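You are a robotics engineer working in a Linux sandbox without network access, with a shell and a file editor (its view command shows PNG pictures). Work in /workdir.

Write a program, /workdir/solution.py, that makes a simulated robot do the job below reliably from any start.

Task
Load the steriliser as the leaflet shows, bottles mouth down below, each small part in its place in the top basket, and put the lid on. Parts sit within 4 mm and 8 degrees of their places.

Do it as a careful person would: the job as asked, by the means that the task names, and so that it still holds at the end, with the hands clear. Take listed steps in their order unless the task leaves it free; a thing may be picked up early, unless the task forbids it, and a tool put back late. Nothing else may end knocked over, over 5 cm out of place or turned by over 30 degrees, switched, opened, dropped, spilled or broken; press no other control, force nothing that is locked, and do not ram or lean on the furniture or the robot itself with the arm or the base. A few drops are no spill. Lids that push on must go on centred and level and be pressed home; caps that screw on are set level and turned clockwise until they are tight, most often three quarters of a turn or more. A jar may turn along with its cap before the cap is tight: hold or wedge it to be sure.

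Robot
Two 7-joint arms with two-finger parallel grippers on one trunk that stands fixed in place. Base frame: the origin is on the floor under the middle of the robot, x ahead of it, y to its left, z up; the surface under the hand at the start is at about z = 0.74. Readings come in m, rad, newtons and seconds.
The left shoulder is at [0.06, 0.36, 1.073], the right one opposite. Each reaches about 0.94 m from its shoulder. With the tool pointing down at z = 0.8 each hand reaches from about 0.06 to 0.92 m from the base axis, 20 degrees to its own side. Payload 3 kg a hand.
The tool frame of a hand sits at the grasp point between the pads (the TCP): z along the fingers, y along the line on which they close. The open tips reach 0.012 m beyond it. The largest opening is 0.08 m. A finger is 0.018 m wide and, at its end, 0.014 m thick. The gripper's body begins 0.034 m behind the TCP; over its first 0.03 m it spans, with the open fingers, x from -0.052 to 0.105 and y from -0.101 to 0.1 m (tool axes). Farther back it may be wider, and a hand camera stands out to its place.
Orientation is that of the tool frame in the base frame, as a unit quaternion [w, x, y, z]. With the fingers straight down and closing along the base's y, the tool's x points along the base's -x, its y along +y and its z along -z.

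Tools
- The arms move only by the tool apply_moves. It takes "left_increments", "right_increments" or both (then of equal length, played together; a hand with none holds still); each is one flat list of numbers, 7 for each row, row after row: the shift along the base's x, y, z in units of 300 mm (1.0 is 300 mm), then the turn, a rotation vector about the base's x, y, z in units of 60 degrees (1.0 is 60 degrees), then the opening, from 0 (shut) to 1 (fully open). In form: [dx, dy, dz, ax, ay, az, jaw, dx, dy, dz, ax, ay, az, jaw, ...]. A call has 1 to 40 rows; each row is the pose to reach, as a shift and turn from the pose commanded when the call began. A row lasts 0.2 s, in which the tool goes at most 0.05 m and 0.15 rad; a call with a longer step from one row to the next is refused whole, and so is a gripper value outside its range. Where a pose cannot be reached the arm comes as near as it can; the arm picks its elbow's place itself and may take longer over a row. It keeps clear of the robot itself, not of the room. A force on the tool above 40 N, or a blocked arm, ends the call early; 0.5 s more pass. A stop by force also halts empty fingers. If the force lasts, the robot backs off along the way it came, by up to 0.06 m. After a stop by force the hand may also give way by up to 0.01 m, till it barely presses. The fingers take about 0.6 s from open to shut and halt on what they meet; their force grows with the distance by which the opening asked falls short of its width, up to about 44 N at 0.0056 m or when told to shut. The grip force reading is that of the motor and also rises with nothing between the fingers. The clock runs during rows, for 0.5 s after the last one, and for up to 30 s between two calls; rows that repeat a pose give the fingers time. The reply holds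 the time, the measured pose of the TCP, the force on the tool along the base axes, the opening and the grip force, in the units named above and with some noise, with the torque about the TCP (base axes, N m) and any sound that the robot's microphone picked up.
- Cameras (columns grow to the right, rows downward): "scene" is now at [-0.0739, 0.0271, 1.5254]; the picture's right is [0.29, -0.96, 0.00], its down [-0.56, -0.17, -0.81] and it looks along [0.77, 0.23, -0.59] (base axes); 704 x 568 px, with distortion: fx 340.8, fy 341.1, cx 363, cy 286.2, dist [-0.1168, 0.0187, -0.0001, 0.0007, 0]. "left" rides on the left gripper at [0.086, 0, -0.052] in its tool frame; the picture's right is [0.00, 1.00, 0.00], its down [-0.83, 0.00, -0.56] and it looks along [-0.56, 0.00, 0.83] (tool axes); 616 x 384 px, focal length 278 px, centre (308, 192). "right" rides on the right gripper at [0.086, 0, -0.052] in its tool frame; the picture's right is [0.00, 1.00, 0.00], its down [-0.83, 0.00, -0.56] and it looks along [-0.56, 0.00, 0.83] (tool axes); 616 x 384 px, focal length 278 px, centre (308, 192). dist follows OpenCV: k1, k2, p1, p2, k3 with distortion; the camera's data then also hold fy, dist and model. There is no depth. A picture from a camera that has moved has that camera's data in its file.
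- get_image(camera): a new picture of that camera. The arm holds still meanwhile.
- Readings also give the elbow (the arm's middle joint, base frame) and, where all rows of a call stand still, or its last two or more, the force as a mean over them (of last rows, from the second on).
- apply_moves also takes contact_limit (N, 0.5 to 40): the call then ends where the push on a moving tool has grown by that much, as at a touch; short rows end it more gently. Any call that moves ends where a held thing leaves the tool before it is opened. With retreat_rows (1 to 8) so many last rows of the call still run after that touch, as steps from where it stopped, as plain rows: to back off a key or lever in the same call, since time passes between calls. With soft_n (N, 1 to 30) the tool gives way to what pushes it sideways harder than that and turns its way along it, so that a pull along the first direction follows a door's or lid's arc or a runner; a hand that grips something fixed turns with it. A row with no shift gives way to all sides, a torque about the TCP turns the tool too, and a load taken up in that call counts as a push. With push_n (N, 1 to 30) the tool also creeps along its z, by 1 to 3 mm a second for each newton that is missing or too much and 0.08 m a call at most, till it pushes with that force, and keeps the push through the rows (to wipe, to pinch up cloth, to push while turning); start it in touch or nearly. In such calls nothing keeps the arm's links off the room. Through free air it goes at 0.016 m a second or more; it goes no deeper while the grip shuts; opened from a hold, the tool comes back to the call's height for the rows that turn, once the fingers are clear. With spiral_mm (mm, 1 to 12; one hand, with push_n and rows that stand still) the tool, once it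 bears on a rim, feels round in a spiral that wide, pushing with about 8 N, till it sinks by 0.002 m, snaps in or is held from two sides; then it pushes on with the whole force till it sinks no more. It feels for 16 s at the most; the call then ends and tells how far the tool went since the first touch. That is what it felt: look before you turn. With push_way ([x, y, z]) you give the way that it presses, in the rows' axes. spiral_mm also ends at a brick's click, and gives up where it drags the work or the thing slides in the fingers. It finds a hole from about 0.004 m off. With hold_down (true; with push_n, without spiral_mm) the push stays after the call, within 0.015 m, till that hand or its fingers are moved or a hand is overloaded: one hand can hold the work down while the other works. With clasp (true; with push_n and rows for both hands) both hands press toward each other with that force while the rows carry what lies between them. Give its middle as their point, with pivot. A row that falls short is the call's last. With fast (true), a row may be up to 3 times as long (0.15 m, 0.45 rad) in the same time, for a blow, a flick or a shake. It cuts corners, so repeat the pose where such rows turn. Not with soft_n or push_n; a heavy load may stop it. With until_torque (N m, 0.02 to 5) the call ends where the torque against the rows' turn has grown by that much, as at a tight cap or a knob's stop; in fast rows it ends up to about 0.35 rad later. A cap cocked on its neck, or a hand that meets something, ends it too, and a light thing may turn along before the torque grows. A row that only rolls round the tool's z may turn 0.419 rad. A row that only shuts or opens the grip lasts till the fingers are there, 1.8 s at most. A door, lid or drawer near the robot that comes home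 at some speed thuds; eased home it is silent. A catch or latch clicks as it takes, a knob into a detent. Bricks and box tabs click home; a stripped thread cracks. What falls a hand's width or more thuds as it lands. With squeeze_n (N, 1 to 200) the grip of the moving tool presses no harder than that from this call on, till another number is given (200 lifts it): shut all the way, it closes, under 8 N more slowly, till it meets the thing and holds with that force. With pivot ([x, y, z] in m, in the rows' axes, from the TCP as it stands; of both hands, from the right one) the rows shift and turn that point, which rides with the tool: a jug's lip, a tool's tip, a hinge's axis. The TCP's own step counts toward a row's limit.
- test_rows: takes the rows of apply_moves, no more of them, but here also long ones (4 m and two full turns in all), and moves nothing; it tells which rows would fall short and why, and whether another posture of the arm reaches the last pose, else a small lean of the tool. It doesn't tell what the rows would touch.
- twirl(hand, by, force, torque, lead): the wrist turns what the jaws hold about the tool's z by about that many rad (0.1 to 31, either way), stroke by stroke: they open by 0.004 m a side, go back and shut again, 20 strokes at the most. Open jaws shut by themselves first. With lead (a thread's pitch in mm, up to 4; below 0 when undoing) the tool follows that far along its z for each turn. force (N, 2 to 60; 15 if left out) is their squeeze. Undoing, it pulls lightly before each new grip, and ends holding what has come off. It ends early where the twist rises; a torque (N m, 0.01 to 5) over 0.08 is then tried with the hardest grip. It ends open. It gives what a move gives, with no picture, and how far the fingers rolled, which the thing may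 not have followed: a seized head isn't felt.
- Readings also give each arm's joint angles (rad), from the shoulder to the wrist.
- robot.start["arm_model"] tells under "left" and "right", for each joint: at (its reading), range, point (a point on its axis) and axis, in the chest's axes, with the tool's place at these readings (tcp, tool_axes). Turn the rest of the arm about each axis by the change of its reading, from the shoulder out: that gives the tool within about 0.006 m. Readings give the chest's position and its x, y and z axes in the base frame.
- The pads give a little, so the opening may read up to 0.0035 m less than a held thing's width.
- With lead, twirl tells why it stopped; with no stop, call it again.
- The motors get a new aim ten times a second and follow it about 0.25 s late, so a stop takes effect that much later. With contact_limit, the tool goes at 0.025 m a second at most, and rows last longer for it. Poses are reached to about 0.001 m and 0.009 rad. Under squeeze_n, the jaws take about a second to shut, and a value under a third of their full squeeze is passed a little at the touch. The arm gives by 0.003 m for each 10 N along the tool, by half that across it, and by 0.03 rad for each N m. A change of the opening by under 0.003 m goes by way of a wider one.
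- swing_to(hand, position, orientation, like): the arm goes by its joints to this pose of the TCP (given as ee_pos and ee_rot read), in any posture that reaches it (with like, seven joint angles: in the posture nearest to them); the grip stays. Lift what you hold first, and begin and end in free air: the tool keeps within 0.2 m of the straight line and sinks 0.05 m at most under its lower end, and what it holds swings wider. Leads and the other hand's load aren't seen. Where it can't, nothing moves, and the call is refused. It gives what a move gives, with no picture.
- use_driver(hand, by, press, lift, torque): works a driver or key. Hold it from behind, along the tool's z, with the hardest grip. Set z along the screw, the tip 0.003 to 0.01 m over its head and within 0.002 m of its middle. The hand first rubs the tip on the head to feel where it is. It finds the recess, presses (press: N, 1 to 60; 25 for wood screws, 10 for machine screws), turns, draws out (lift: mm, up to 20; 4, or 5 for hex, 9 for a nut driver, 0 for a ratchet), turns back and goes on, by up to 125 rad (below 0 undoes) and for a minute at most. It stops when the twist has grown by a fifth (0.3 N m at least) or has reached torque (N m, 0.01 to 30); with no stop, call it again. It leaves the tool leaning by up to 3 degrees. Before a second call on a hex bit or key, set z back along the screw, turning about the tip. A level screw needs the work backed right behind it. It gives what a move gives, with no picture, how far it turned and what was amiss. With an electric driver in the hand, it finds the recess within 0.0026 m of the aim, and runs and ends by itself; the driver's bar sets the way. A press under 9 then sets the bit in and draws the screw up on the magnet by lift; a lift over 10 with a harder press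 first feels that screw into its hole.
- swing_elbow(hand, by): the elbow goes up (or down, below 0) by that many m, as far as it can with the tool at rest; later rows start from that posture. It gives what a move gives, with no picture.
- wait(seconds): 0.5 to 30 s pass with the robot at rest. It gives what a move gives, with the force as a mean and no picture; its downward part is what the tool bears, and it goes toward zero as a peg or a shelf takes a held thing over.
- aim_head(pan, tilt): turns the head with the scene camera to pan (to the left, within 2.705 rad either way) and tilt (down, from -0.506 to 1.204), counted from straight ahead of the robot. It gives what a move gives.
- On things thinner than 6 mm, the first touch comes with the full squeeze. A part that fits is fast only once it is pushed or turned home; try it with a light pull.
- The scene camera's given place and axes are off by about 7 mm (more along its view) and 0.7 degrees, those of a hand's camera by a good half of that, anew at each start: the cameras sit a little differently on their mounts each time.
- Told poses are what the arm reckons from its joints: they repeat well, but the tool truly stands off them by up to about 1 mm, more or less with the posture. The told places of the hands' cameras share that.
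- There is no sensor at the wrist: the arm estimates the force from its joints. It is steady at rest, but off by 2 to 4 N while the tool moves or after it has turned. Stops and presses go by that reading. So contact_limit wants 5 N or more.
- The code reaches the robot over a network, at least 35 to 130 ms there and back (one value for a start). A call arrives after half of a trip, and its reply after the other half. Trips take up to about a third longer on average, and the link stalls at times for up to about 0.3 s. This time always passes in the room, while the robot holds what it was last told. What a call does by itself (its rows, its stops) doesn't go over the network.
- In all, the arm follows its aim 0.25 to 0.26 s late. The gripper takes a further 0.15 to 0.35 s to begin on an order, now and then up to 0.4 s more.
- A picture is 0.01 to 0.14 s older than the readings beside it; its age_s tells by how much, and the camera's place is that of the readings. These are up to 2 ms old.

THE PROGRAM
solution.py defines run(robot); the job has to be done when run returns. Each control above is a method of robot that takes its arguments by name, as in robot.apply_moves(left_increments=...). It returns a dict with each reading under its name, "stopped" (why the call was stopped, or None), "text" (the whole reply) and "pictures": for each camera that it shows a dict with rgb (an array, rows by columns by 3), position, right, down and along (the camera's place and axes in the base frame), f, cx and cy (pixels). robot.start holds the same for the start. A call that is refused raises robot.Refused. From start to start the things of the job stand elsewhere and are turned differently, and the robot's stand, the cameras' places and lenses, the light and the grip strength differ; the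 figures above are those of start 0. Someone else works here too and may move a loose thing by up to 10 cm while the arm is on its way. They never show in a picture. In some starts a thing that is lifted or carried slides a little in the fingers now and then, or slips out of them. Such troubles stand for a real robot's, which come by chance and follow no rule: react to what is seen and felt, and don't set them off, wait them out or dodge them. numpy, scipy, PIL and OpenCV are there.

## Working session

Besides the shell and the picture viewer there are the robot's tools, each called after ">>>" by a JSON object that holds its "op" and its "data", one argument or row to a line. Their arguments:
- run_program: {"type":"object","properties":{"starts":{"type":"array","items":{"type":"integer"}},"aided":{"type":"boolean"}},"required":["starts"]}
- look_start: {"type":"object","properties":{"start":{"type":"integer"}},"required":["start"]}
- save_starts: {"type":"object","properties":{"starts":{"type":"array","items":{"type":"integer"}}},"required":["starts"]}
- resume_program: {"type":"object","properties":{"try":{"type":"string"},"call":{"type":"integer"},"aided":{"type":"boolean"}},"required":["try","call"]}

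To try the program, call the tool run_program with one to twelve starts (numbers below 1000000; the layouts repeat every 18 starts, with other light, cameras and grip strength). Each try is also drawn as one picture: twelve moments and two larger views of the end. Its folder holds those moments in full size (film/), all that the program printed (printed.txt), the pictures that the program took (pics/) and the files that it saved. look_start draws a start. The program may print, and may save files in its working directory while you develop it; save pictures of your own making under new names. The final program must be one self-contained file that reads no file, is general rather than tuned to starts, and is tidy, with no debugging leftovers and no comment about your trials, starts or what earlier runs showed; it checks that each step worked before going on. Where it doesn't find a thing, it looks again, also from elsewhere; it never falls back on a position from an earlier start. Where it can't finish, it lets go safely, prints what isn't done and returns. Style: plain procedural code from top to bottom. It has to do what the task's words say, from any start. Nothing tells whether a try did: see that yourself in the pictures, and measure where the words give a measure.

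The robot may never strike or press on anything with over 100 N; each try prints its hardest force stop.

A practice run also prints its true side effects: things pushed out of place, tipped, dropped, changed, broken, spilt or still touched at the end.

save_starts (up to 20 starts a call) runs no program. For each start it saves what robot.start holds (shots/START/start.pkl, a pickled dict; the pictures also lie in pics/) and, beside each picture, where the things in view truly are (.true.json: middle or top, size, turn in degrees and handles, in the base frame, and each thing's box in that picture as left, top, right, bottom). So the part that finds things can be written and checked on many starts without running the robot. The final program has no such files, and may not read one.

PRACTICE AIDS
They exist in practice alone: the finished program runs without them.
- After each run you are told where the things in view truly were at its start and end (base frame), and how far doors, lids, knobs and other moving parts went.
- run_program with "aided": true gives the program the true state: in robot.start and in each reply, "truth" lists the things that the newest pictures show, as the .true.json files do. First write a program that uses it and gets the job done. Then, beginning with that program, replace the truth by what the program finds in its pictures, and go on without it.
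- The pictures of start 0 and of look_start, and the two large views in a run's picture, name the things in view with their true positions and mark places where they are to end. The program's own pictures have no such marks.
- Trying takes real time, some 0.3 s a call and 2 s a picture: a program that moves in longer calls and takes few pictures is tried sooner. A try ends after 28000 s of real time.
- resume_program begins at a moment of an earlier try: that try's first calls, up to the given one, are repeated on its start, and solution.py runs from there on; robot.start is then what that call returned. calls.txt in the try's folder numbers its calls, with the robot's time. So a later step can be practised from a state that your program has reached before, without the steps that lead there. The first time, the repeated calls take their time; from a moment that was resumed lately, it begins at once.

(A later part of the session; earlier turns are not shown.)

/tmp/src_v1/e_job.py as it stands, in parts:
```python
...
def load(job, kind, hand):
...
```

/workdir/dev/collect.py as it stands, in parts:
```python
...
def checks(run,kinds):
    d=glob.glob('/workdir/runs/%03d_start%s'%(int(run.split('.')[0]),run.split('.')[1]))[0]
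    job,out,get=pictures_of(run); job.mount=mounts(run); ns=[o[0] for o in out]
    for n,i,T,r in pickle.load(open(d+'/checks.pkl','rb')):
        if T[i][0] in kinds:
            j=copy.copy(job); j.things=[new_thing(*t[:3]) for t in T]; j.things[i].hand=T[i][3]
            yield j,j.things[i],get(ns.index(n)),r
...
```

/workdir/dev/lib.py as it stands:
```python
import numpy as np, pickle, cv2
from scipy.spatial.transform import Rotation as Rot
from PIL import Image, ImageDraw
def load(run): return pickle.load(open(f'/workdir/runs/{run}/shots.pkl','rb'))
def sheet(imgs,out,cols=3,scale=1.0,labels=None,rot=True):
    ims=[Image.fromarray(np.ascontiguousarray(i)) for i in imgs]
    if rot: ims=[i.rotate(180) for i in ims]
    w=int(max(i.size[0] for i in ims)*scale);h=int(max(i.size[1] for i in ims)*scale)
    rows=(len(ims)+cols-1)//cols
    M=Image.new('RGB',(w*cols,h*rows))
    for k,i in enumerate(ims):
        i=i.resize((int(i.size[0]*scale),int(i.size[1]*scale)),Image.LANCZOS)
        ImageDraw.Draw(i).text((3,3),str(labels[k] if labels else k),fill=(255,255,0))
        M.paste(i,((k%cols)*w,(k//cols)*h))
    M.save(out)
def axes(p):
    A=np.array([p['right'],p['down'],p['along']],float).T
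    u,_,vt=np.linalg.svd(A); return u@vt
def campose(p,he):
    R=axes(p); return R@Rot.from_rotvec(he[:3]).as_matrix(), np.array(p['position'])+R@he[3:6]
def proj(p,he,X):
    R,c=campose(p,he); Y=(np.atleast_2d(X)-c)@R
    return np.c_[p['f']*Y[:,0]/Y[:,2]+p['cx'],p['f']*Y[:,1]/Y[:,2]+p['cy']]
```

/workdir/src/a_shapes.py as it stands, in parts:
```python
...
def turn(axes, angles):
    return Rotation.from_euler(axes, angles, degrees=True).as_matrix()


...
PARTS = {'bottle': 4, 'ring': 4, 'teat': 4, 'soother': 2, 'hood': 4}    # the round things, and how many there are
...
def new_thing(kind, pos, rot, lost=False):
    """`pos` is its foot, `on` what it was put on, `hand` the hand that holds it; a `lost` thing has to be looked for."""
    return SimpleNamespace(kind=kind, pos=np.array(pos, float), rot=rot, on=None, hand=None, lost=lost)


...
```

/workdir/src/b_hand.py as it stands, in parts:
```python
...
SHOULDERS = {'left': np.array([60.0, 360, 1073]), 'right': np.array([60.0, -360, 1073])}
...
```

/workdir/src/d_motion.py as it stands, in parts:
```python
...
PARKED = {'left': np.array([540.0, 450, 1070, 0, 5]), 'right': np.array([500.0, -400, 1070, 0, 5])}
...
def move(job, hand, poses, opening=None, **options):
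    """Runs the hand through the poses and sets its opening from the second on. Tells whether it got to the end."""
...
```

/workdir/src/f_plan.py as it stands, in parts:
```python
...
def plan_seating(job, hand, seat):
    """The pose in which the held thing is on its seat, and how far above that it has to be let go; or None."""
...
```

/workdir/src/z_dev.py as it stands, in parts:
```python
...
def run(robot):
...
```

```bash
cd /workdir && cat src/g_job.py src/z_dev.py; ls dev; ls runs
```

```text
# ------------------------------------------------------------------------------------------------------ the job

# Where else to try, along and across the steriliser, when a thing comes to rest too high on its seat.
NUDGES = np.array([(0, 0, 0), (0, 0, 0), (0, 2, 0), (0, -2, 0), (2, 0, 0), (-2, 0, 0)], float)


def take_hold(job, hand, thing):
    pos, axes = job.tool[hand]
    job.held[hand], thing.hand, thing.on = (thing, (thing.pos - pos) @ axes, axes.T @ thing.rot), hand, None


def let_go(job, hand, opening):
    """Opens the hand. Its thing counts as lost until it has been seen again."""
    thing = job.held[hand][0]
    job.held[hand], thing.hand, thing.lost = None, None, True
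    set_jaws(job, hand, opening)


def still_held(job, hand):
    """After a stop: whether the fingers still meet something when they shut."""
    set_jaws(job, hand, 0)
    return job.width[hand] > 6


def carry(job, hand, goal):
    """Takes the held thing to the goal, and tells whether it got there. A slip on the way is an upset."""
    for _ in range(3):
        path = route(job, hand, goal, job.width[hand])
        if path is None:
            break
        if move(job, hand, path) and job.width[hand] > 6:
            return True
        if not still_held(job, hand):
            kind = job.held[hand][0].kind
            let_go(job, hand, WIDEST)
            raise Upset(f'a {kind} slipped out of the fingers')
    job.failed[hand].append(goal)
    return False


def pick(job, plan):
    hand, thing, grip = plan.hand, plan.thing, GRIPS[plan.thing.kind]
    opening = plan.width + 2 * grip.play

    def grasp():
        return raised(grasp_poses(thing.pos, thing.rot[:, 2], plan.tip, plan.yaw, plan.tilt)[0], plan.lift)

    def fail(reason):
        job.failed[hand].append(grasp())
        thing.lost = True
        raise Upset(reason)

    make_room(job, hand)
    rise = rise_over(thing, grasp())
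    if not travel(job, hand, raised(grasp(), rise), opening):
        fail(f'the hand did not get to a {thing.kind}')
    if not track(job, thing, [photograph(job, hand)], STANDING):
        thing.lost = True
        raise Upset(f'a {thing.kind} is no longer where it was')
    move(job, hand, [raised(grasp(), rise), grasp()], contact_limit=8)
    if job.tool[hand][0][2] < grasp()[2] + 3:
        set_jaws(job, hand, 0, squeeze_n=grip.squeeze)
    narrowest = plan.width - 7 if upright(thing) else 6
    if not narrowest < job.width[hand] < opening - 3:
        set_jaws(job, hand, opening)
        move(job, hand, [raised(grasp(), rise)])
        fail(f'the fingers missed a {thing.kind}')

    pos, axes = job.tool[hand]
    across, axis = axes[:, 1], thing.rot[:, 2]
    squared = unit(axis - across * (axis @ across)) if abs(axis @ across) < 0.7 else axis
    spin = Rotation.align_vectors(squared, axis)[0].as_matrix()
    pinch = thing.pos + axis * ((pos - thing.pos) @ axis)
    relocate(job, thing, pinch + across * ((pos - pinch) @ across) + spin @ (thing.pos - pinch), spin @ thing.rot)
    take_hold(job, hand, thing)


def aim_at_seat(job, hand, seat):
    """Brings the held thing over its seat and checks both in a picture. Returns the plan for seating it."""
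    thing, owner = job.held[hand][0], seat[0]
    for _ in range(4):
        plan = plan_seating(job, hand, seat)
        if plan is None:
            break
        if not carry(job, hand, raised(plan[0], rise_at(seat))):
            continue
        pictures = [photograph(job, hand)]
        if not track(job, thing, pictures, IN_FINGERS):
            break
        take_hold(job, hand, thing)
        if in_view(job, owner, pictures) and not track(job, owner, pictures, STANDING if owner.on else ON_TABLE):
            owner.lost = True
            raise Upset(f'the {owner.kind} is no longer where it was')
        plan = plan_seating(job, hand, seat)
        if plan is not None and np.linalg.norm(plan[0][3:] - job.pose[hand][3:]) < 25:
            return plan
    raise Upset(f'a {thing.kind} cannot be seated as it is held')


def put(job, hand, seat):
    """Lowers the held thing onto its seat, lets go once it is down, and checks that it stays there."""
    thing, grip, rise = job.held[hand][0], GRIPS[job.held[hand][0].kind], rise_at(seat)
    for nudge in NUDGES:
        pose, drop = aim_at_seat(job, hand, seat)
        pose[:3] += seat[0].rot @ nudge
        opening = release_opening(job, hand)
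        move(job, hand, [raised(pose, rise), raised(pose, drop or -0.4 * grip.press)], contact_limit=grip.press)
        if job.tool[hand][0][2] - pose[2] < max(drop, grip.drop) + 2.2 or not still_held(job, hand):
            break
        move(job, hand, [raised(pose, rise)])
    else:
        seat[0].lost = True
        raise Upset(f'a {thing.kind} does not go down onto its seat')

    low = job.pose[hand]
    clear = raised(low, rise_over(thing, low))
    let_go(job, hand, opening)
    relocate(job, thing, np.r_[thing.pos[:2], seat_pos(seat)[2]], turn('z', heading(thing)))
    thing.on = seat[0]
    for attempt in range(3):
        if attempt:    # a thing can cling to a pad, and comes off it when it is set down again
            move(job, hand, [raised(low, -1.5 * attempt)], contact_limit=7)
        move(job, hand, [clear])
        if track(job, thing, [photograph(job, hand)], SETTLED):
            thing.lost = False
            break
    if not seated(thing, seat):
        thing.lost = True
        raise Upset(f'a {thing.kind} does not show on its seat')


def set_down(job, hand, lowest):
    """Lowers the held thing until it touches, lets go and lifts the hand clear."""
    thing = job.held[hand][0]
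    move(job, hand, [lowest], contact_limit=7)
    clear = raised(job.pose[hand], rise_over(thing, job.pose[hand]))
    let_go(job, hand, min(job.width[hand] + 24, WIDEST))
    move(job, hand, [raised(job.pose[hand], -1), clear])


def set_aside(job, hand):
    """Stands the held thing on the bare table, from where it can be grasped anew."""
    for pose in plan_setting_down(job, hand):
        if carry(job, hand, raised(pose, 40)):
            thing = job.held[hand][0]
            if track(job, thing, [photograph(job, hand)], IN_FINGERS):
                take_hold(job, hand, thing)
            return set_down(job, hand, raised(job.pose[hand], TABLE - 3 - skin(thing)[:, 2].min()))
    raise GiveUp('there is no room to set a thing down')


def recover(job):
    """After an upset: frees the hands and finds out where everything is."""
    for hand in SHOULDERS:
        if job.held[hand] is not None:
            try:
                set_aside(job, hand)
            except Upset as upset:
                print('Looking again:', upset)
    take_stock(job)


def load(job, kinds):
    """Fills all seats of these kinds in order, until a look from three sides shows every one of them filled."""
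    for _ in range(len(free_seats(job, kinds)) + 16):
        if not free_seats(job, kinds):
            look_over(job, seat_pos((known(job, 'base')[0], 120 * UP)))
            take_stock(job)
            if not free_seats(job, kinds):
                return
        kind, seat = free_seats(job, kinds)[0]
        plan = plan_pick(job, kind, seat)
        try:
            pick(job, plan)
            put(job, plan.hand, seat)
        except Upset as upset:
            print('Looking again:', upset)
            recover(job)
    raise GiveUp('too many steps went wrong')


def begin(robot):
    """All that is known: the things, each hand's measured and commanded pose, what it holds, and its camera."""
    job = SimpleNamespace(robot=robot, things=[], sill_end=-np.inf, tool={}, width={}, commanded={},
                          held=dict.fromkeys(SHOULDERS), jaw=dict.fromkeys(SHOULDERS, WIDEST),
                          pose={hand: np.zeros(5) for hand in SHOULDERS}, failed={hand: [] for hand in SHOULDERS},
                          mount={hand: np.zeros(6) for hand in SHOULDERS},
                          cast={hand: colour_cast(robot.start['pictures'][hand]['rgb']) for hand in SHOULDERS})
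    take_readings(job, robot.start)
    for hand in SHOULDERS:
        adopt_reading(job, hand)
    return job


def run(robot):
    job = begin(robot)
    small_parts = ('ring', 'teat', 'soother', 'hood')
    try:
        survey(job)
        load(job, ('bottle',))
        load(job, ('bottle', 'basket'))
        load(job, small_parts)
        load(job, small_parts + ('lid',))
        print('The steriliser is loaded and its lid is on.')
    except (GiveUp, robot.Refused) as reason:
        missing = [kind for kind, _ in free_seats(job, SEATS)] if job.things else list(SEATS)
        print(f'Stopped, as {reason}. Not in place:', ', '.join(missing))
    for hand in SHOULDERS:
        if job.held[hand] is not None:
            set_down(job, hand, raised(job.pose[hand], TABLE - skin(job.held[hand][0])[:, 2].min()))
        park(job, hand)


def _watch():
    import time
    G = globals()
    def wrap_fn(name, after):
        inner = G[name]
        def outer(*a, **k):
            t0 = time.process_time(); pre = [(x.pos, x.rot) for x in a if hasattr(x, 'rot')]
            r = inner(*a, **k)
            after(r, pre, time.process_time() - t0, *a, **k)
            return r
        G[name] = outer
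    last = {}
    wrap_fn('fit_best', lambda r, pre, dt, *a, **k: last.update(score=r, tries=last.get('tries', 0) + 1))
    def tr(r, pre, dt, job, t, pictures, freedom):
        d = t.pos - pre[0][0]; s = Rotation.from_matrix(t.rot @ pre[0][1].T).as_rotvec(degrees=True)
        if t.hand: d, s = d @ job.tool[t.hand][1], s @ job.tool[t.hand][1]
        print('   %s %s %.2f%s' % ('in hand' if t.hand else 'track%d' % len(pictures), t.kind, last['score'], '' if r else ' UNSEEN'), d.round(1), s.round(1))
    wrap_fn('track', tr)
    wrap_fn('plan_pick', lambda p, pre, dt, job, kind, seat: print(kind, p.hand, p.thing.pos.round(), 'lean %.0f' % lean(p.thing), seat[1][:2], 'cost %.0f tip %g+%g yaw %g tilt %g w %.0f cpu %.1f' % (p.cost, p.tip, p.lift, p.yaw, p.tilt, p.width, dt)))
    wrap_fn('plan_seating', lambda p, pre, dt, job, hand, seat: last.update(seating=p))
    def lg(r, pre, dt, job, hand, opening):
        p = last.pop('seating', None)
        if p is not None: print('   let go', (job.tool[hand][0] - p[0][:3]).round(1), 'drop', p[1], 'yaw %.0f tilt %.0f' % tuple(p[0][3:]))
        else: print('   let go at', job.pose[hand].round())
    wrap_fn('let_go', lg)
    for name in ('find_part', 'find_large'):
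        wrap_fn(name, lambda r, pre, dt, job, t, *a: print('FIND', t.kind, 'lost' if t.lost else 'found', '%.2f' % last.get('score', 0), t.pos.round(1), 'lean %.0f head %.0f cpu %.0f' % (lean(t), heading(t), dt)))
    def lo(r, pre, dt, job, target):
        out = []
        for t in job.things:
            if t.kind in SEATS and t.on is not None and t.on.kind == SEATS[t.kind][0]:
                s = min(seats(job, t.kind), key=lambda s: np.linalg.norm(seat_pos(s) - t.pos)); o = middle(t) - seat_pos(s) - HEIGHTS[t.kind] / 2 * UP
                out.append('%s %.1f/%.1f/%.1f' % (t.kind[:2], np.linalg.norm(o[:2]), o[2], lean(t)))
        print('LOOK', target.round(), 'cpu %.0f' % dt, ' '.join(out))
    wrap_fn('look_over', lo)
    def sv(r, pre, dt, job):
        print('left', job.mount['left'].round(2)); print(job.mount['right'].round(2)); print('survey cpu %.0f' % dt, [(t.kind, t.pos.round(1).tolist(), round(heading(t))) for t in job.things[:5]])
    wrap_fn('survey', sv)
_watch()


_run = run
def run(robot):
    import pickle, traceback, time
    log = []
    class Rec:
        start = robot.start
        Refused = robot.Refused
        def __getattr__(self, name):
            def call(**kw):
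                r = getattr(robot, name)(**kw)
                slim = dict(r)
                if r.get('pictures'):
                    slim['pictures'] = {c: {**p, 'rgb': cv2.imencode('.png', p['rgb'])[1]} for c, p in r['pictures'].items()}
                log.append((name, kw, slim))
                extra = [l for l in r.get('text', '').split('\n') if not l.startswith(('stops so far', 'left_', 'right_', 'chest', 'head', 'time_s', 'left joints', 'right joints'))] if name == 'apply_moves' else []
                extra = [l for l in extra if l and 'changed by as much as was asked' not in l]
                if extra: print('  #%d' % len(log), r.get('time_s'), ' | '.join(extra)[:260])
                return r
            return call
    try:
        _run(Rec())
    except Exception:
        print(traceback.format_exc()[-1200:])
    pickle.dump((robot.start, log), open('log.pkl', 'wb'))
    print('calls', len(log), 'time', [r['time_s'] for n, k, r in log if 'time_s' in r][-1:], 'cpu %.0f' % time.process_time())
    print(' ' * 2600)
basket.pkl
built.py
collect.py
colstat.py
explore_head.py
fake.py
fit2.py
fit3.py
fit4.py
fit_basket.py
he0.pkl
he0b.pkl
layouts.py
lib.py
mod.py
mont.py
odd.py
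rect.py
replay.py
shapefit.py
sift_cal.py
t1.py
t10.py
t11.py
t12.py
t13.py
t14.py
t15.py
t2.py
t3.py
t4.py
t5.py
t6.py
t7.py
t8.py
t9.py
truth.py
002_start0
003_start0
004_start0
005_start0
006_start0
007_start0
007_start2
007_start5
007_start7
008_start1
008_start10
008_start11
008_start3
008_start4
008_start6
008_start8
008_start9
009_start7
010_start7
```

```bash
cd /workdir/dev && for f in mod.py replay.py truth.py fake.py odd.py t4.py t5.py t6.py collect.py; do echo "=== $f"; cat $f; done; ls ../shots; ls ../shots/0; ls ../runs/008_start3
```

```text
=== mod.py
import sys,glob,types,time,pickle
sys.path.insert(0,'/workdir/dev')
from lib import sheet, load as loadrun
src=''.join(open(f).read() for f in sorted(glob.glob('/workdir/src/[a-y]_*.py')))
open('/workdir/dev/built.py','w').write(src)
from built import *
import built
def mkjob(): return SimpleNamespace(things=[],mount={'left':np.zeros(6),'right':np.zeros(6)},cast={'left':np.zeros(2),'right':np.zeros(2)})
def topic(job,p):
    h=p['cam']; s=p['state']; q=s[h+'_ee_rot']
    pic=aim(job,new_picture(job,h,p,(1000*np.array(s[h+'_ee_pos']),Rotation.from_quat(q,scalar_first=True).as_matrix()),1000*s[h+'_grip_width']))
    return pic
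def draw(job,pic,things=None,k=2,crop=False):
    im=cv2.resize(np.clip(pic.smooth*1.3,0,255).astype(np.uint8),None,fx=k,fy=k,interpolation=cv2.INTER_CUBIC)
    fr=cv2.resize(pic.free.astype(np.uint8),None,fx=k,fy=k,interpolation=cv2.INTER_NEAREST); im[cv2.morphologyEx(fr,cv2.MORPH_GRADIENT,np.ones((2,2),np.uint8))>0]=(0,255,255)
    Q=[]
    for t in things or job.things:
        e=visible_edges(job,t,pic); q=project(pic,t.pos+e['point']@t.rot.T); Q.append(q)
        for s,b in zip(q,e['border']): cv2.circle(im,tuple(np.round(((s+.5)*k-.5)*16).astype(int).tolist()),14,(255,0,0) if b else (255,255,0),-1,cv2.LINE_AA,4)
    Q=np.concatenate(Q+[np.zeros((0,2))])
    if crop and len(Q):
        a=np.maximum(Q.min(0)-12,0).astype(int)*k; b=(Q.max(0)+12).astype(int)*k; im=im[a[1]:b[1],a[0]:b[0]]
    return im
def show(t): return '%s %s yaw %.2f tilt %.1f'%(t.kind,np.round(t.pos,1),heading(t),np.degrees(np.arccos(np.clip(t.rot[2,2],-1,1))))
def residuals(job,items,reach=2.5):
    """items: (thing,picture) -> table per (kind, colour, r, z)"""
    T={}
    for t,p in items:
        e=visible_edges(job,t,p)
        if not len(e): continue
        X=t.pos+e['point']@t.rot.T; q=project(p,X); d=project(p,X+0.1*e['across']@t.rot.T)-q; n=unit(d)
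        off=edge_offsets(p,e,q,n,reach)/(np.linalg.norm(d,axis=1)*10)
        r=np.full(len(e),1e9); G=(pixel(p.grain,q)*(n@(1,-1j))**2).real
        for s in SHAPES[t.kind]:
            rr=np.linalg.norm(np.maximum(abs(e['point'][:,:2]-s.at)-s.core,0),axis=1); ok=(e['colour']==s.colour)&(rr<=s.nodes[:,0].max()+.1)&(rr>0.5); r=np.where(ok,rr,r)
        for i in range(len(e)):
            az=e['across'][i,2]; flank=abs(e['normal'][i]@unit((p.eye-X[i])@t.rot))<0.05 and abs(az)<0.6
            z=e['point'][i,2]
            key=(t.kind,str(e['colour'][i]),'side' if flank else 'up' if az>0.25 else 'down' if az<-0.25 else 'lat',int(z//8*8+4) if flank else round(z,1),0 if flank else round(r[i]))
            T.setdefault(key,[]).append((off[i],az,G[i]))
    for k in sorted(T):
        a=np.array(T[k]); o=a[np.isfinite(a[:,0]),0]
        if len(a)>max(25,0.012*sum(map(len,T.values()))) and len(o)>5: print(*k,'n',len(a),'found %.2f med %.2f mad %.2f az %.2f ev %.2f'%(len(o)/len(a),np.median(o),np.median(abs(o-np.median(o))),a[:,1].mean(),a[:,2].mean()))
=== replay.py
from mod import *
class End(Exception): pass
def getlog(run):
    run,_,st=str(run).partition('.'); d=glob.glob(f'/workdir/runs/{int(run):03d}_start{st or "*"}')[0]; return pickle.load(open(d+'/log.pkl','rb'))
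def unpack(r):
    r=dict(r)
    if r.get('pictures'): r['pictures']={c:{**p,'rgb':cv2.imdecode(p['rgb'],1)} for c,p in r['pictures'].items()}
    return r
class Player:
    Refused=KeyError
    def __init__(s,run,stop=None): s.start,s.log=getlog(run); s.i=0; s.stop=stop or len(s.log); s.last=None
    def __getattr__(s,name):
        def call(**kw):
            if s.i>=s.stop or s.log[s.i][0]!=name: raise End(f'{s.i} {name}')
            s.i+=1; s.last=unpack(s.log[s.i-1][2]); return s.last
        return call
def pictures_of(run,job=None):
    """all pictures of a run with call number and truth"""
    pl=Player(run); job=job or begin(pl); out=[]
    for n,(name,kw,r) in enumerate(pl.log):
        if 'left_ee_pos' in r: take_readings(job,r)
        if name=='get_image':
            h=kw['camera']; out.append((n+1,h,r,job.tool[h],job.width[h]))
    def get(k):
        n,h,r,tool,w=out[k]; p=aim(job,new_picture(job,h,unpack(r)['pictures'][h],tool,w)); p.truth=r.get('truth'); p.n=n; return p
    return job,out,get
def play(run,stop=None,hook=None):
    pl=Player(run,stop); J=[]; b=built.begin; ph=built.photograph
    def begin2(r): J.append(b(r)); J[0].shots=[]; return J[0]
    def photo(job,hand):
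        if hook and job.shots: hook(job,job.shots[-1])
        p=ph(job,hand); p.truth=pl.last.get('truth'); p.n=pl.i; job.shots.append(p); return p
    built.begin=begin2; built.photograph=photo
    try: built.run(pl)
    except End as e: print('end of log',e)
    except Exception: import traceback; traceback.print_exc()
    built.begin=b; built.photograph=ph
    return J[0]
=== truth.py
from replay import *
NAMES={'steriliser base':'base','washed bottle':'bottle','washed hood':'hood','washed ring':'ring','latex teat':'teat','dummy':'soother','top basket':'basket','steriliser lid':'lid'}
H={k:SKINS[k][:,2].max() for k in SKINS}
def true_things(truth,maxtilt=2):
    out=[]
    for t in truth or []:
        k=NAMES.get(t['name'])
        if k and t['tilt']<=maxtilt:
            p=np.array(t['centre'])*1000; p[2]-=H[k]/2; out.append(new_thing(k,p,turn('z',t['yaw'])))
    return out
def mounts(run):
    L=[l for l in open(glob.glob('/workdir/runs/%03d_start%s/printed.txt'%(int(run.split('.')[0]),run.split('.')[1]))[0])]
    f=lambda l:np.array(l[l.index('[')+1:l.index(']')].split(),float)
    return {'left':f([l for l in L if l.startswith('left [')][0]),'right':f([l for l in L if l.startswith('[')][0])}
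=== fake.py
from mod import *
import json
class Fake:
    def __init__(s,st):
        s.start=st; s.p={h:np.array(st[h+'_ee_pos']) for h in SHOULDERS}; s.R={h:Rotation.from_quat(st[h+'_ee_rot'],scalar_first=True) for h in SHOULDERS}; s.w={h:.08 for h in SHOULDERS}; s.rows=0; s.calls=0; s.grip=0.04
    def apply_moves(s,**kw):
        for h in SHOULDERS:
            if h+'_increments' in kw:
                r=np.array(kw[h+'_increments']).reshape(-1,7); assert len(r)<=40; s.rows+=len(r); s.calls+=1
                P=np.r_[np.zeros((1,3)),r[:,:3]*.3]; Q=Rotation.from_rotvec(np.r_[np.zeros((1,3)),r[:,3:6]*np.pi/3])
                assert np.linalg.norm(np.diff(P,axis=0),axis=1).max()<.05 and (Q[1:]*Q[:-1].inv()).magnitude().max()<.15
                s.p[h]=s.p[h]+P[-1]; s.R[h]=Q[-1]*s.R[h]; s.w[h]=r[-1,6]*.08 or s.grip
        out={'stopped':None,'text':''}
        for h in SHOULDERS: out.update({h+'_ee_pos':s.p[h],h+'_ee_rot':s.R[h].as_quat(scalar_first=True),h+'_grip_width':s.w[h]})
        return out
def world0():
    I=turn('z',-90)
    T=[new_thing('mat',(699,-221,740),I),new_thing('base',(606,107.6,740),turn('z',-76.8)),new_thing('basket',(616,489.5,740),turn('z',-86)),new_thing('lid',(903.5,545.5,740),turn('z',-100)),new_thing('leaflet',(812,156,743),turn('xz',(61,-90)))]
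    return T+[new_thing(k,(x,-112-72*j,z),I) for k,x,z in (('bottle',828,744),('hood',764,744),('ring',700,744),('teat',636,744),('soother',572,745)) for j in range(PARTS[k])]
def dry(things,start=0):
    rb=Fake(pickle.load(open(f'/workdir/shots/{start}/start.pkl','rb')))
    def survey(job):
        job.things=things; job.sill_end=things[0].pos[1]+200
        for h in SHOULDERS: move(job,h,[REST[h]],80)
    built.survey=survey; built.photograph=lambda *a:None; built.track=lambda *a,**k:True; built.fit=lambda *a,**k:None; built.agreement=lambda *a:(1,100); built.evidence=lambda *a:(1,1,100)
    pk=built.pick
    def pick(job,hand,plan): rb.grip=GRIPS[plan.thing.kind].width/1000; return pk(job,hand,plan)
    built.pick=pick; t0=time.time(); built.run(rb); built.pick=pk; print('rows',rb.rows,'calls',rb.calls,'cpu %.0f'%(time.time()-t0))
if __name__=='__main__': dry(world0())
=== odd.py
import sys,re,glob
for d in sorted(glob.glob('/workdir/runs/%03d_*'%int(sys.argv[1]))):
    print('==',d[-8:]); head=''
    for l in open(d+'/printed.txt'):
        l=l.rstrip()
        if not l: continue
        v=[np for np in re.findall(r'\[([^\]]*)\]',l)]
        f=lambda s:max(abs(float(x)) for x in s.split())
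        if ' cost ' in l: head=l; continue
        odd=any(k in l for k in('TROUBLE','NOPLAN','MOVED','Not done','#','first','touched','Error'))
        if l.startswith('   off') and 'False' in l: odd=True
        if l.startswith('   in hand') and (float(l.split()[2])<0.62 or f(v[0])>3.2 or f(v[1])>5): odd=True
        if l.startswith('   down') and abs(float(v[0].split()[2]))>4.5: odd=True
        if l.startswith('   track') and f(v[0])>2.6: odd=True
        if odd:
            if head: print(head); head=''
            print(l[:150])
=== t4.py
from replay import *
st,log=getlog(sys.argv[1])
last={}
for n,(name,kw,r) in enumerate(log):
    if name=='get_image' and r.get('truth'):
        if n<3: print(r['truth'][0])
        for t in r['truth']:
            if any(k in t['name'] for k in sys.argv[2].split(',')):
                p=np.array(t['centre'])*1000
                key=t['name']
                seen=last.setdefault(key,[])
                if not any(np.linalg.norm(p-q)<1.1 for q in seen):
                    seen.append(p); print(n+1,key,p.round(1),{k:v for k,v in t.items() if k not in('name','centre','box','size')})
=== t5.py
from replay import *
st,log=getlog(sys.argv[1]); h=sys.argv[4] if len(sys.argv)>4 else 'right'
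for n in range(int(sys.argv[2])-1,int(sys.argv[3])):
    name,kw,r=log[n]
    if h+'_ee_pos' in r:
        print(n+1,name,{k:(v if not k.endswith('increments') else (len(v)//7,round(v[-1]*80,1))) for k,v in kw.items()},r['time_s'],np.round(np.array(r[h+'_ee_pos'])*1000,1),'w',round(r[h+'_grip_width']*1000,1),'g',r[h+'_grip_force'],'F',r[h+'_wrist_force'],'T',r[h+'_wrist_torque'],r['stopped'])
    else: print(n+1,name,kw)
=== t6.py
from replay import *
job,out,get=pictures_of(sys.argv[1])
ns=[int(a) for a in sys.argv[2].split(',')]
ims=[]
for k,o in enumerate(out):
    if o[0] in ns: ims.append(np.clip(get(k).smooth*1.2,0,255).astype(np.uint8)[::-1,::-1])
while len(ims)%2: ims.append(ims[0]*0)
cv2.imwrite('/tmp/a.png',np.vstack([np.hstack(ims[i:i+2]) for i in range(0,len(ims),2)])[...,::-1])
print([o[0] for o in out])
=== collect.py
from truth import *
import io,contextlib,copy,pickle
def collect(run):
    """(stage, thing, picture, all things) for each single-picture check of the run as it was made"""
    import importlib.util
    d=glob.glob('/workdir/runs/%03d_start%s'%(int(run.split('.')[0]),run.split('.')[1]))[0]
    src=open(d+'/solution.py').read().split('\n_run = run')[0]; m=types.ModuleType('old'); exec(src,m.__dict__)
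    pl=Player(run); items=[]; ph=m.photograph; ev=m.evidence
    def photo(job,hand): p=ph(job,hand); p.n=pl.i; return p
    def evid(job,thing,pics):
        r=ev(job,thing,pics)
        if len(pics)==1:
            if items and items[-1][0]==pics[0].n and items[-1][1]==job.things.index(thing): items.pop()
            items.append((pics[0].n,[t is thing for t in job.things].index(True),[(t.kind,t.pos,t.rot,t.hand) for t in job.things],r))
        return r
    m.photograph=photo; m.evidence=lambda job,thing,pics:evid(job,thing,pics)
    def evid(job,thing,pics):
        r=ev(job,thing,pics)
        if len(pics)==1 and any(t is thing for t in job.things):
            i=[t is thing for t in job.things].index(True)
            if items and items[-1][:2]==(pics[0].n,i): items.pop()
            items.append((pics[0].n,i,[(t.kind,t.pos,t.rot,t.hand) for t in job.things],r))
        return r
    with contextlib.redirect_stdout(io.StringIO()):
        try: m.run(pl)
        except End: pass
    pickle.dump(items,open(d+'/checks.pkl','wb')); print(run,len(items))
def checks(run,kinds):
    d=glob.glob('/workdir/runs/%03d_start%s'%(int(run.split('.')[0]),run.split('.')[1]))[0]
    job,out,get=pictures_of(run); job.mount=mounts(run); ns=[o[0] for o in out]
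    for n,i,T,r in pickle.load(open(d+'/checks.pkl','rb')):
        if T[i][0] in kinds:
            j=copy.copy(job); j.things=[new_thing(*t[:3]) for t in T]; j.things[i].hand=T[i][3]
            yield j,j.things[i],get(ns.index(n)),r
if __name__=='__main__':
    for run in sys.argv[1].split(','): collect(run)
0
1
10
11
12
13
14
15
16
17
2
3
4
5
6
7
8
9
pics
start.pkl
calls.txt
checks.pkl
film
film.png
log.pkl
pics
printed.txt
solution.py
```

View /workdir/start0/pics/000_scene.png

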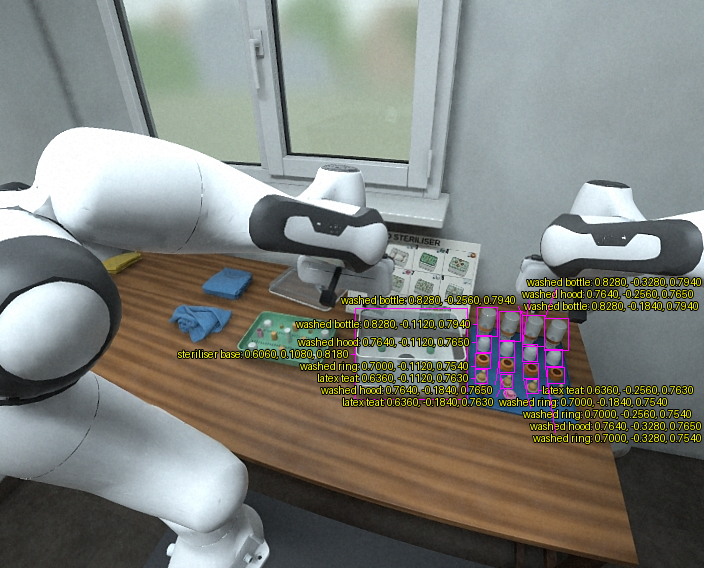

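```bash
cd /workdir/dev && cat layouts.py; for f in t13.py t14.py t15.py; do echo "== $f"; cat $f; done; grep -h -A3 '^left \[' ../runs/00[78]_*/printed.txt | cut -c1-400 | head -60
```

```text
import sys,json; sys.path.insert(0,'/workdir/dev')
from lib import *
for s in range(18):
    st=pickle.load(open(f'/workdir/shots/{s}/start.pkl','rb'))
    T={}
    for c in ['scene','left','right']:
        for t in json.load(open(f'/workdir/shots/{s}/pics/000_{c}.true.json'))['things']: T[(t['name'],tuple(t['centre']))]=t
    base=[t for t in T.values() if 'base' in t['name']][0]; bot=[t['centre'] for t in T.values() if 'bottle' in t['name']]
    R=Rot.from_euler('z',base['yaw'],degrees=True); c=np.array(base['centre'])
    d=lambda u,v: np.linalg.norm((c+R.apply([u,v,0]))[:2]-[0.06,-0.36])
    dl=lambda u,v: np.linalg.norm((c+R.apply([u,v,0]))[:2]-[0.06,0.36])
    out=[]
    for cam in ('scene','left'):
        p=st['pictures'][cam]; im=p['rgb'].astype(int); g=((im[...,1]>im[...,0]*1.2)&(im[...,1]>im[...,2]*1.05)&(im[...,1]>60)).astype(np.uint8)
        n,l,sts,ce=cv2.connectedComponentsWithStats(g)
        for i in range(1,n):
            if sts[i,4]<40: continue
            K=np.array([[p['f'],0,p['cx']],[0,p.get('fy',p['f']),p['cy']],[0,0,1]])
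            uv=cv2.undistortPoints(ce[i].reshape(1,1,2),K,p.get('dist',np.zeros(5))).ravel(); r=axes(p)@[*uv,1]; X=p['position']+r*(0.795-p['position'][2])/r[2]
            if 0.78<X[0]<1.0 and X[1]>bot[0][1]+0.55 and sts[i,4]<600: out.append((cam[0],np.round(X[:2],3).tolist(),round(float(np.linalg.norm(X[:2]-[0.06,0.36])),3)))
    print(s,'bottle pick %.3f'%max(np.linalg.norm(np.array(b[:2])-[0.06,-0.36]) for b in bot),'place bottle %.3f hood %.3f %.3f soother %.3f teat %.3f ring %.3f'%(d(-.072,.04),d(-.104,.056),d(-.104,-.056),d(-.104,0),d(-.052,.056),max(d(-.052,0),d(0,.056))),'Lcentre %.3f'%dl(0,0),out)
== t13.py
from collect import *
ims=[]
for run,kind,i,box in (('8.3','basket',2,(0,384,0,616)),('8.3','lid',0,(0,384,0,616))):
    j,t,p,r=list(checks(run,[kind]))[i]
    im=draw(j,p,[t],k=2)[::-1,::-1]; ims.append(im[:620])
cv2.imwrite('/tmp/a.png',np.vstack(ims)[...,::-1])
== t14.py
from collect import *
from scipy.optimize import least_squares
kind=sys.argv[1]
def basket(p):
    return SHAPES['basket'][:2]+[*pegs('white', [(0, 3.6), (p[0], 3.6), (p[0], p[1]), (p[2], p[3]), (0, p[3])], mirrored(104, 56), [3]),
               *pegs('tan', [(0, 3.6), (p[4], 3.6), (p[4], p[5]), (p[6], p[7]), (0, p[7])], mirrored(52, 56)),
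               *pegs('tan', [(0, 3.6), (p[8], 3.6), (p[8], p[9]), (p[10], p[11]), (0, p[11])],mirrored(52, 0) + mirrored(0, 56), [3]),
               *pegs('pink', [(p[12], 3.6), (p[13], 3.6), (p[13], p[14]), (p[12], p[14])], mirrored(104, 0))]
def lid(p):
    return [solid('white', [(p[0], p[1]), (22, p[1]), (22, p[2]), (p[0], p[2])], core=TRAY),SHAPES['lid'][1],
            solid('green', [(0, p[3]), (p[4], p[3]), (p[5], 48), (p[5], p[6]), (p[7], p[8]), (p[7], p[9]), (0, p[9])])]
mk,p={'basket':(basket,[16.3,9,11.5,17.6,6.5,7,3.9,13.4,10.1,14,8.4,29.3,7.9,9.7,31]),'lid':(lid,[19,4.7,9.7,39.5,15.7,14.3,56,17,58.5,64])}[kind]
p=np.array(p,float); SHAPES[kind]=mk(p); items=[]
for run in '8.1 8.3 8.4 8.6 8.8 8.9 8.10 8.11'.split():
    C=list(checks(run,[kind]))
    for j,t,pic,r in (C[0:7:2] if kind=='basket' else C):
        if r[0]>0.4: items.append((j,t,pic))
    if kind=='lid':
        job,out,get=pictures_of(run); job.mount=mounts(run); j,t=C[0][:2]
        for k in range(11):
            if out[k][1]=='left': items.append((j,t,get(k)))
def refit():
    G={}
    for j,t,pic in items: G.setdefault(id(t),(j,t,[]))[2].append(pic)
    for j,t,P in G.values(): fit(j,[t],P,np.array([2,2,2,1,1,1.]),(3,2))
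def cost(p):
    SHAPES[kind]=mk(p); o=[]
    for j,t,pic in items:
        e=outline(t,pic.eye); X=t.pos+e['point']@t.rot.T; q=project(pic,X); ok=pixel(pic.free,q)
        if ok.any():
            n=unit(project(pic,X+.1*e['across']@t.rot.T)-q); o.append(edge_offsets(pic,e[ok],q[ok],n[ok],3))
    o=np.nan_to_num(np.concatenate(o),nan=3); return np.mean(1-1/(1+(o/0.7)**2))
for step in (1,.5,.25):
    refit(); c=cost(p)
    for i in range(len(p)):
        for s in (step,-step):
            while True:
                q=p.copy(); q[i]+=s*(1 if kind=='lid' else .7); d=cost(q)
                if d<c-2e-4: p,c=q,d
                else: break
    SHAPES[kind]=mk(p); print(round(c,4),p.round(1).tolist(),np.round(np.quantile([evidence(j,t,[pic])[0] for j,t,pic in items],(0,.1,.5,1)),2),flush=True)
== t15.py
from mod import *
ims=[]
for s in range(18):
    st=pickle.load(open(f'/workdir/shots/{s}/start.pkl','rb')); out=None
    X,Y=np.mgrid[1100:200:-5,900:-800:-5]; P=np.stack([X,Y,0*X+740],-1).astype(float)
    out=np.zeros(X.shape+(3,),np.uint8)
    for cam in ('scene','left','right'):
        p=st['pictures'][cam]; A=np.array([p['right'],p['down'],p['along']]).T; q=(P-1000*np.array(p['position']))@A
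        uv=q[...,:2]/q[...,2:]; r2=(uv**2).sum(-1,keepdims=True); d=p.get('dist',[0,0]) 
        uv=(uv*(1+d[0]*r2+d[1]*r2**2)*p['f']+(p['cx'],p['cy'])).astype(np.float32)
        h,w=p['rgb'].shape[:2]; ok=(q[...,2]>0)&(uv[...,0]>0)&(uv[...,0]<w)&(uv[...,1]>0)&(uv[...,1]<h*(1 if cam=='scene' else .65))
        im=cv2.remap(p['rgb'],uv,None,cv2.INTER_LINEAR); out[ok]=im[ok]
    for x in (400,500): out[(1100-x)//5,::4]=(255,255,0)
    out[::4,180]=(255,255,0); cv2.putText(out,str(s),(3,15),0,.5,(0,255,0)); ims.append(out)
ims+=[ims[0]*0]*2
cv2.imwrite('/tmp/a.png',np.vstack([np.hstack(ims[i:i+4]) for i in range(0,20,4)])[...,::-1])
left [ 2.43  1.19 -2.23  0.24  0.26 -0.14] [606.7 106.  740. ] -77.0
right [ 2.19 -0.88  3.93  0.05  0.42  0.15] [605.8 107.5 740. ] -76.96
leaflet 0.86 [814. 156. 743.] -90
ring 0.83 0.58 488 [ 699.6 -327.9  744. ]
--
left [-4.15  6.05  1.38  0.33  0.01  0.24] [680.9 123.1 740. ] -106.86
right [ 0.41  0.62 -1.67 -0.57 -0.13  0.26] [680.7 121.5 740. ] -106.86
leaflet 0.85 [838. 121. 743.] -90
ring 0.77 0.55 493 [ 728.9 -374.9  744. ]
--
left [-2.95 -1.4   1.55 -0.02  0.09 -0.45] [660.3  75.8 740. ] -99.17
right [-1.06  0.52  3.12 -0.09  0.45  0.47] [660.   76.4 740. ] -99.14
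leaflet 0.87 [850. 124. 743.] -93
ring 0.72 0.55 487 [ 726.1 -374.1  744. ]
--
left [ 1.47 -2.88  1.1  -0.48 -0.23  0.24] [611.9  61.  740. ] -105.76
right [-1.63  0.47 -3.41 -0.11  0.59 -0.17] [613.6  60.1 740. ] -105.59
leaflet 0.81 [802.  60. 743.] -90
ring 0.69 0.50 487 [ 705.5 -426.5  744. ]
--
left [ 2.18  0.43 -4.7   0.09  0.06  0.11] [687.5  68.8 740. ] -89.11
right [  3.58   1.05 -10.37   0.26   0.25  -0.03] [686.8  72.6 740. ] -88.95
leaflet 0.85 [838. 109. 743.] -90
ring 0.89 0.75 491 [ 731.7 -375.9  744. ]
--
left [0.42 0.16 1.39 0.34 0.32 0.49] [652.6  96.3 740. ] -100.07
right [-0.2  -2.09 -4.45 -0.62  0.37  0.18] [654.4  96.2 740. ] -100.01
leaflet 0.84 [850. 114. 743.] -90
ring 0.89 0.78 481 [ 738.6 -377.9  744. ]
--
left [-4.97  0.84  3.64 -0.07  0.47  0.01] [663.4 122.3 740. ] -106.8
right [-3.22 -1.14 -2.36 -0.32  0.56  0.13] [663.3 119.9 740. ] -107.01
leaflet 0.84 [856. 126. 743.] -90
ring 0.84 0.67 490 [ 727.8 -378.3  744. ]
--
left [-1.43  6.69  3.84  0.    0.25  0.24] [615.6  30.6 740. ] -86.74
right [-0.58 -0.21  2.87 -0.09  0.37 -0.47] [616.3  31.6 740. ] -86.93
leaflet 0.82 [784.  74. 743.] -90
ring 0.88 0.78 484 [ 700.1 -427.1  744. ]
--
left [ -2.54   0.99 -10.44  -0.04   0.31  -0.06] [633.9  18.4 740. ] -106.69
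right [ 2.56 -0.22 -4.13  0.34  0.64 -0.05] [633.5  18.7 740. ] -106.73
leaflet 0.85 [826.  67. 743.] -90
ring 0.88 0.82 482 [ 700.3 -427.5  744. ]
--
left [ 0.13 -2.37 -1.36  0.07 -0.33  0.66] [656.6  87.7 740. ] -84.77
right [ 2.65 -4.17  1.52 -0.06  0.34  0.06] [655.7  89.  740. ] -84.73
leaflet 0.82 [850. 113. 743.] -93
ring 0.88 0.75 475 [ 735.5 -376.9  744. ]
--
left [ 1.    1.54  8.89 -0.19 -0.15  0.22] [629.8  55.4 740. ] -110.91
right [1.12 1.73 2.38 0.27 0.11 0.08] [628.4  48.1 740. ] -110.87
leaflet 0.84 [820.  66. 743.] -93
ring 0.91 0.76 495 [ 700.8 -426.9  744. ]
--
left [ 0.43 -1.53 -0.47 -0.36 -0.03  0.03] [634.6  94.4 740. ] -83.33
right [-0.3   0.12  5.04 -0.05  0.33 -0.31] [635.6  96.5 740. ] -83.47
leaflet 0.80 [826.  73. 743.] -90
ring 0.87 0.70 482 [ 699.7 -428.   744. ]
```

```bash
cd /workdir/dev && cat > fake.py <<'EOF'
from mod import *
import json
class Fake:
    Refused=KeyError
    def __init__(s,st):
        s.start=st; s.p={h:np.array(st[h+'_ee_pos']) for h in SHOULDERS}; s.R={h:Rotation.from_quat(st[h+'_ee_rot'],scalar_first=True) for h in SHOULDERS}; s.w={h:.08 for h in SHOULDERS}; s.rows=0; s.calls=0; s.grip=0.04
    def apply_moves(s,**kw):
        for h in SHOULDERS:
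            if h+'_increments' in kw:
                r=np.array(kw[h+'_increments']).reshape(-1,7); assert len(r)<=40; s.rows+=len(r); s.calls+=1
                P=np.r_[np.zeros((1,3)),r[:,:3]*.3]; Q=Rotation.from_rotvec(np.r_[np.zeros((1,3)),r[:,3:6]*np.pi/3])
                assert np.linalg.norm(np.diff(P,axis=0),axis=1).max()<.05 and (Q[1:]*Q[:-1].inv()).magnitude().max()<.15
                s.p[h]=s.p[h]+P[-1]; s.R[h]=Q[-1]*s.R[h]; s.w[h]=r[-1,6]*.08 or s.grip
        out={'stopped':None,'text':''}
        for h in SHOULDERS: out.update({h+'_ee_pos':s.p[h],h+'_ee_rot':s.R[h].as_quat(scalar_first=True),h+'_grip_width':s.w[h]})
        return out
def world(start):
    """true base and parts from the saved start; basket, lid, leaflet from a run where there is one"""
    T={}
    for c in ['scene','left','right']:
        for t in json.load(open(f'/workdir/shots/{start}/pics/000_{c}.true.json'))['things']: T[(t['name'],tuple(t['centre']))]=t
    base=[t for t in T.values() if 'base' in t['name']][0]; bot=np.array([t['centre'] for t in T.values() if 'bottle' in t['name']])*1000
    x,y=bot[:,0].mean(),bot[:,1].max(); I=turn('z',-90); b=np.array(base['centre'])*1000
    W=[new_thing('mat',(x-128,y-108,740),I),new_thing('base',(b[0],b[1],740),turn('z',base['yaw'])),new_thing('basket',(616,y+600,740),turn('z',-86)),new_thing('lid',(903.5,y+650,740),turn('z',-100)),new_thing('leaflet',(max(b[0]+190,784),b[1]+30,743),turn('xz',(61,-90)))]
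    f=glob.glob(f'/workdir/runs/008_start{start}/checks.pkl')
    if f:
        K={t[0]:t for t in pickle.load(open(f[0],'rb'))[0][2]}
        W=[new_thing(*K[k][:3]) for k in ('mat','base','basket','lid','leaflet')]
    return W+[new_thing(k,(x-64*i,y-72*j,z),I) for i,(k,z) in enumerate((('bottle',744),('hood',744),('ring',744),('teat',744),('soother',745))) for j in range(PARTS[k])]
def dry(things,start=0,verbose=True):
    rb=Fake(pickle.load(open(f'/workdir/shots/{start}/start.pkl','rb')))
    def survey(job):
        job.things=things; job.sill_end=things[0].pos[1]+200
        for h in SHOULDERS: move(job,h,[PARKED[h]],80)
    built.survey=survey; built.photograph=lambda *a:1; built.track=lambda *a,**k:True; built.in_view=lambda *a:True
    pk=built.pick; ps=built.put; out=[]
    def pick(job,plan):
        rb.grip=plan.width/1000; out.append('%s%s %.0f t%g+%g/%g'%(plan.thing.kind[:2],'L' if plan.hand=='left' else '',plan.cost,plan.tip,plan.lift,plan.tilt)); return pk(job,plan)
    def put(job,hand,seat):
        p=plan_seating(job,hand,seat); out[-1]+=' NOSEAT' if p is None else ' d%d'%p[1] if p[1] else ''; return ps(job,hand,seat)
    built.pick=pick; built.put=put; t0=time.time(); built.run(rb); built.pick=pk; built.put=ps
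    print(start,'rows',rb.rows,'calls',rb.calls,'cpu %.0f'%(time.time()-t0),'|'.join(out),flush=True)
if __name__=='__main__':
    for s in sys.argv[1].split(','): dry(world(int(s)),int(s))
EOF
timeout 550 python3 fake.py 0,1 2>&1 | tail -30
```

```text
The steriliser is loaded and its lid is on.
0 rows 1394 calls 162 cpu 18 bo 9 t75+0/-5|bo 0 t75+0/0|bo 9 t75+0/-5|bo 18 t75+0/-10|baL 1 t34+0/0|ri 10 t2.5+0/0|ri 5 t2.5+0/0|ri 12 t2.5+0/0|ri 26 t2.5+0/0|te 28 t4.5+0/-5|te 15 t4.5+0/0|te 10 t4.5+0/0|te 15 t4.5+0/0|so 7 t31.5+0/0|so 1 t31.5+0/0|ho 56 t10+2/-15 d15|ho 41 t10+4/0 d14|ho 40 t10+4/0 d14|ho 40 t10+4/0 d14|liL 52 t42+0/35
The steriliser is loaded and its lid is on.
1 rows 1437 calls 163 cpu 17 bo 34 t75+0/-20 d2|bo 19 t75+0/-10|bo 25 t75+0/-15|bo 27 t75+0/-15|baL 0 t34+0/0|ri 29 t2.5+0/-10|ri 17 t2.5+0/-5|ri 11 t2.5+0/0|ri 22 t2.5+0/0|te 70 t22+0/-20|te 48 t22+0/-5|te 16 t4.5+0/0|te 14 t4.5+0/0|so 23 t31.5+0/-15|so 0 t31.5+0/0|ho 88 t10+4/35 d14|ho 51 t10+4/5 d14|ho 56 t10+4/-5 d14|ho 43 t10+4/0 d14|liL 45 t42+0/-30
```

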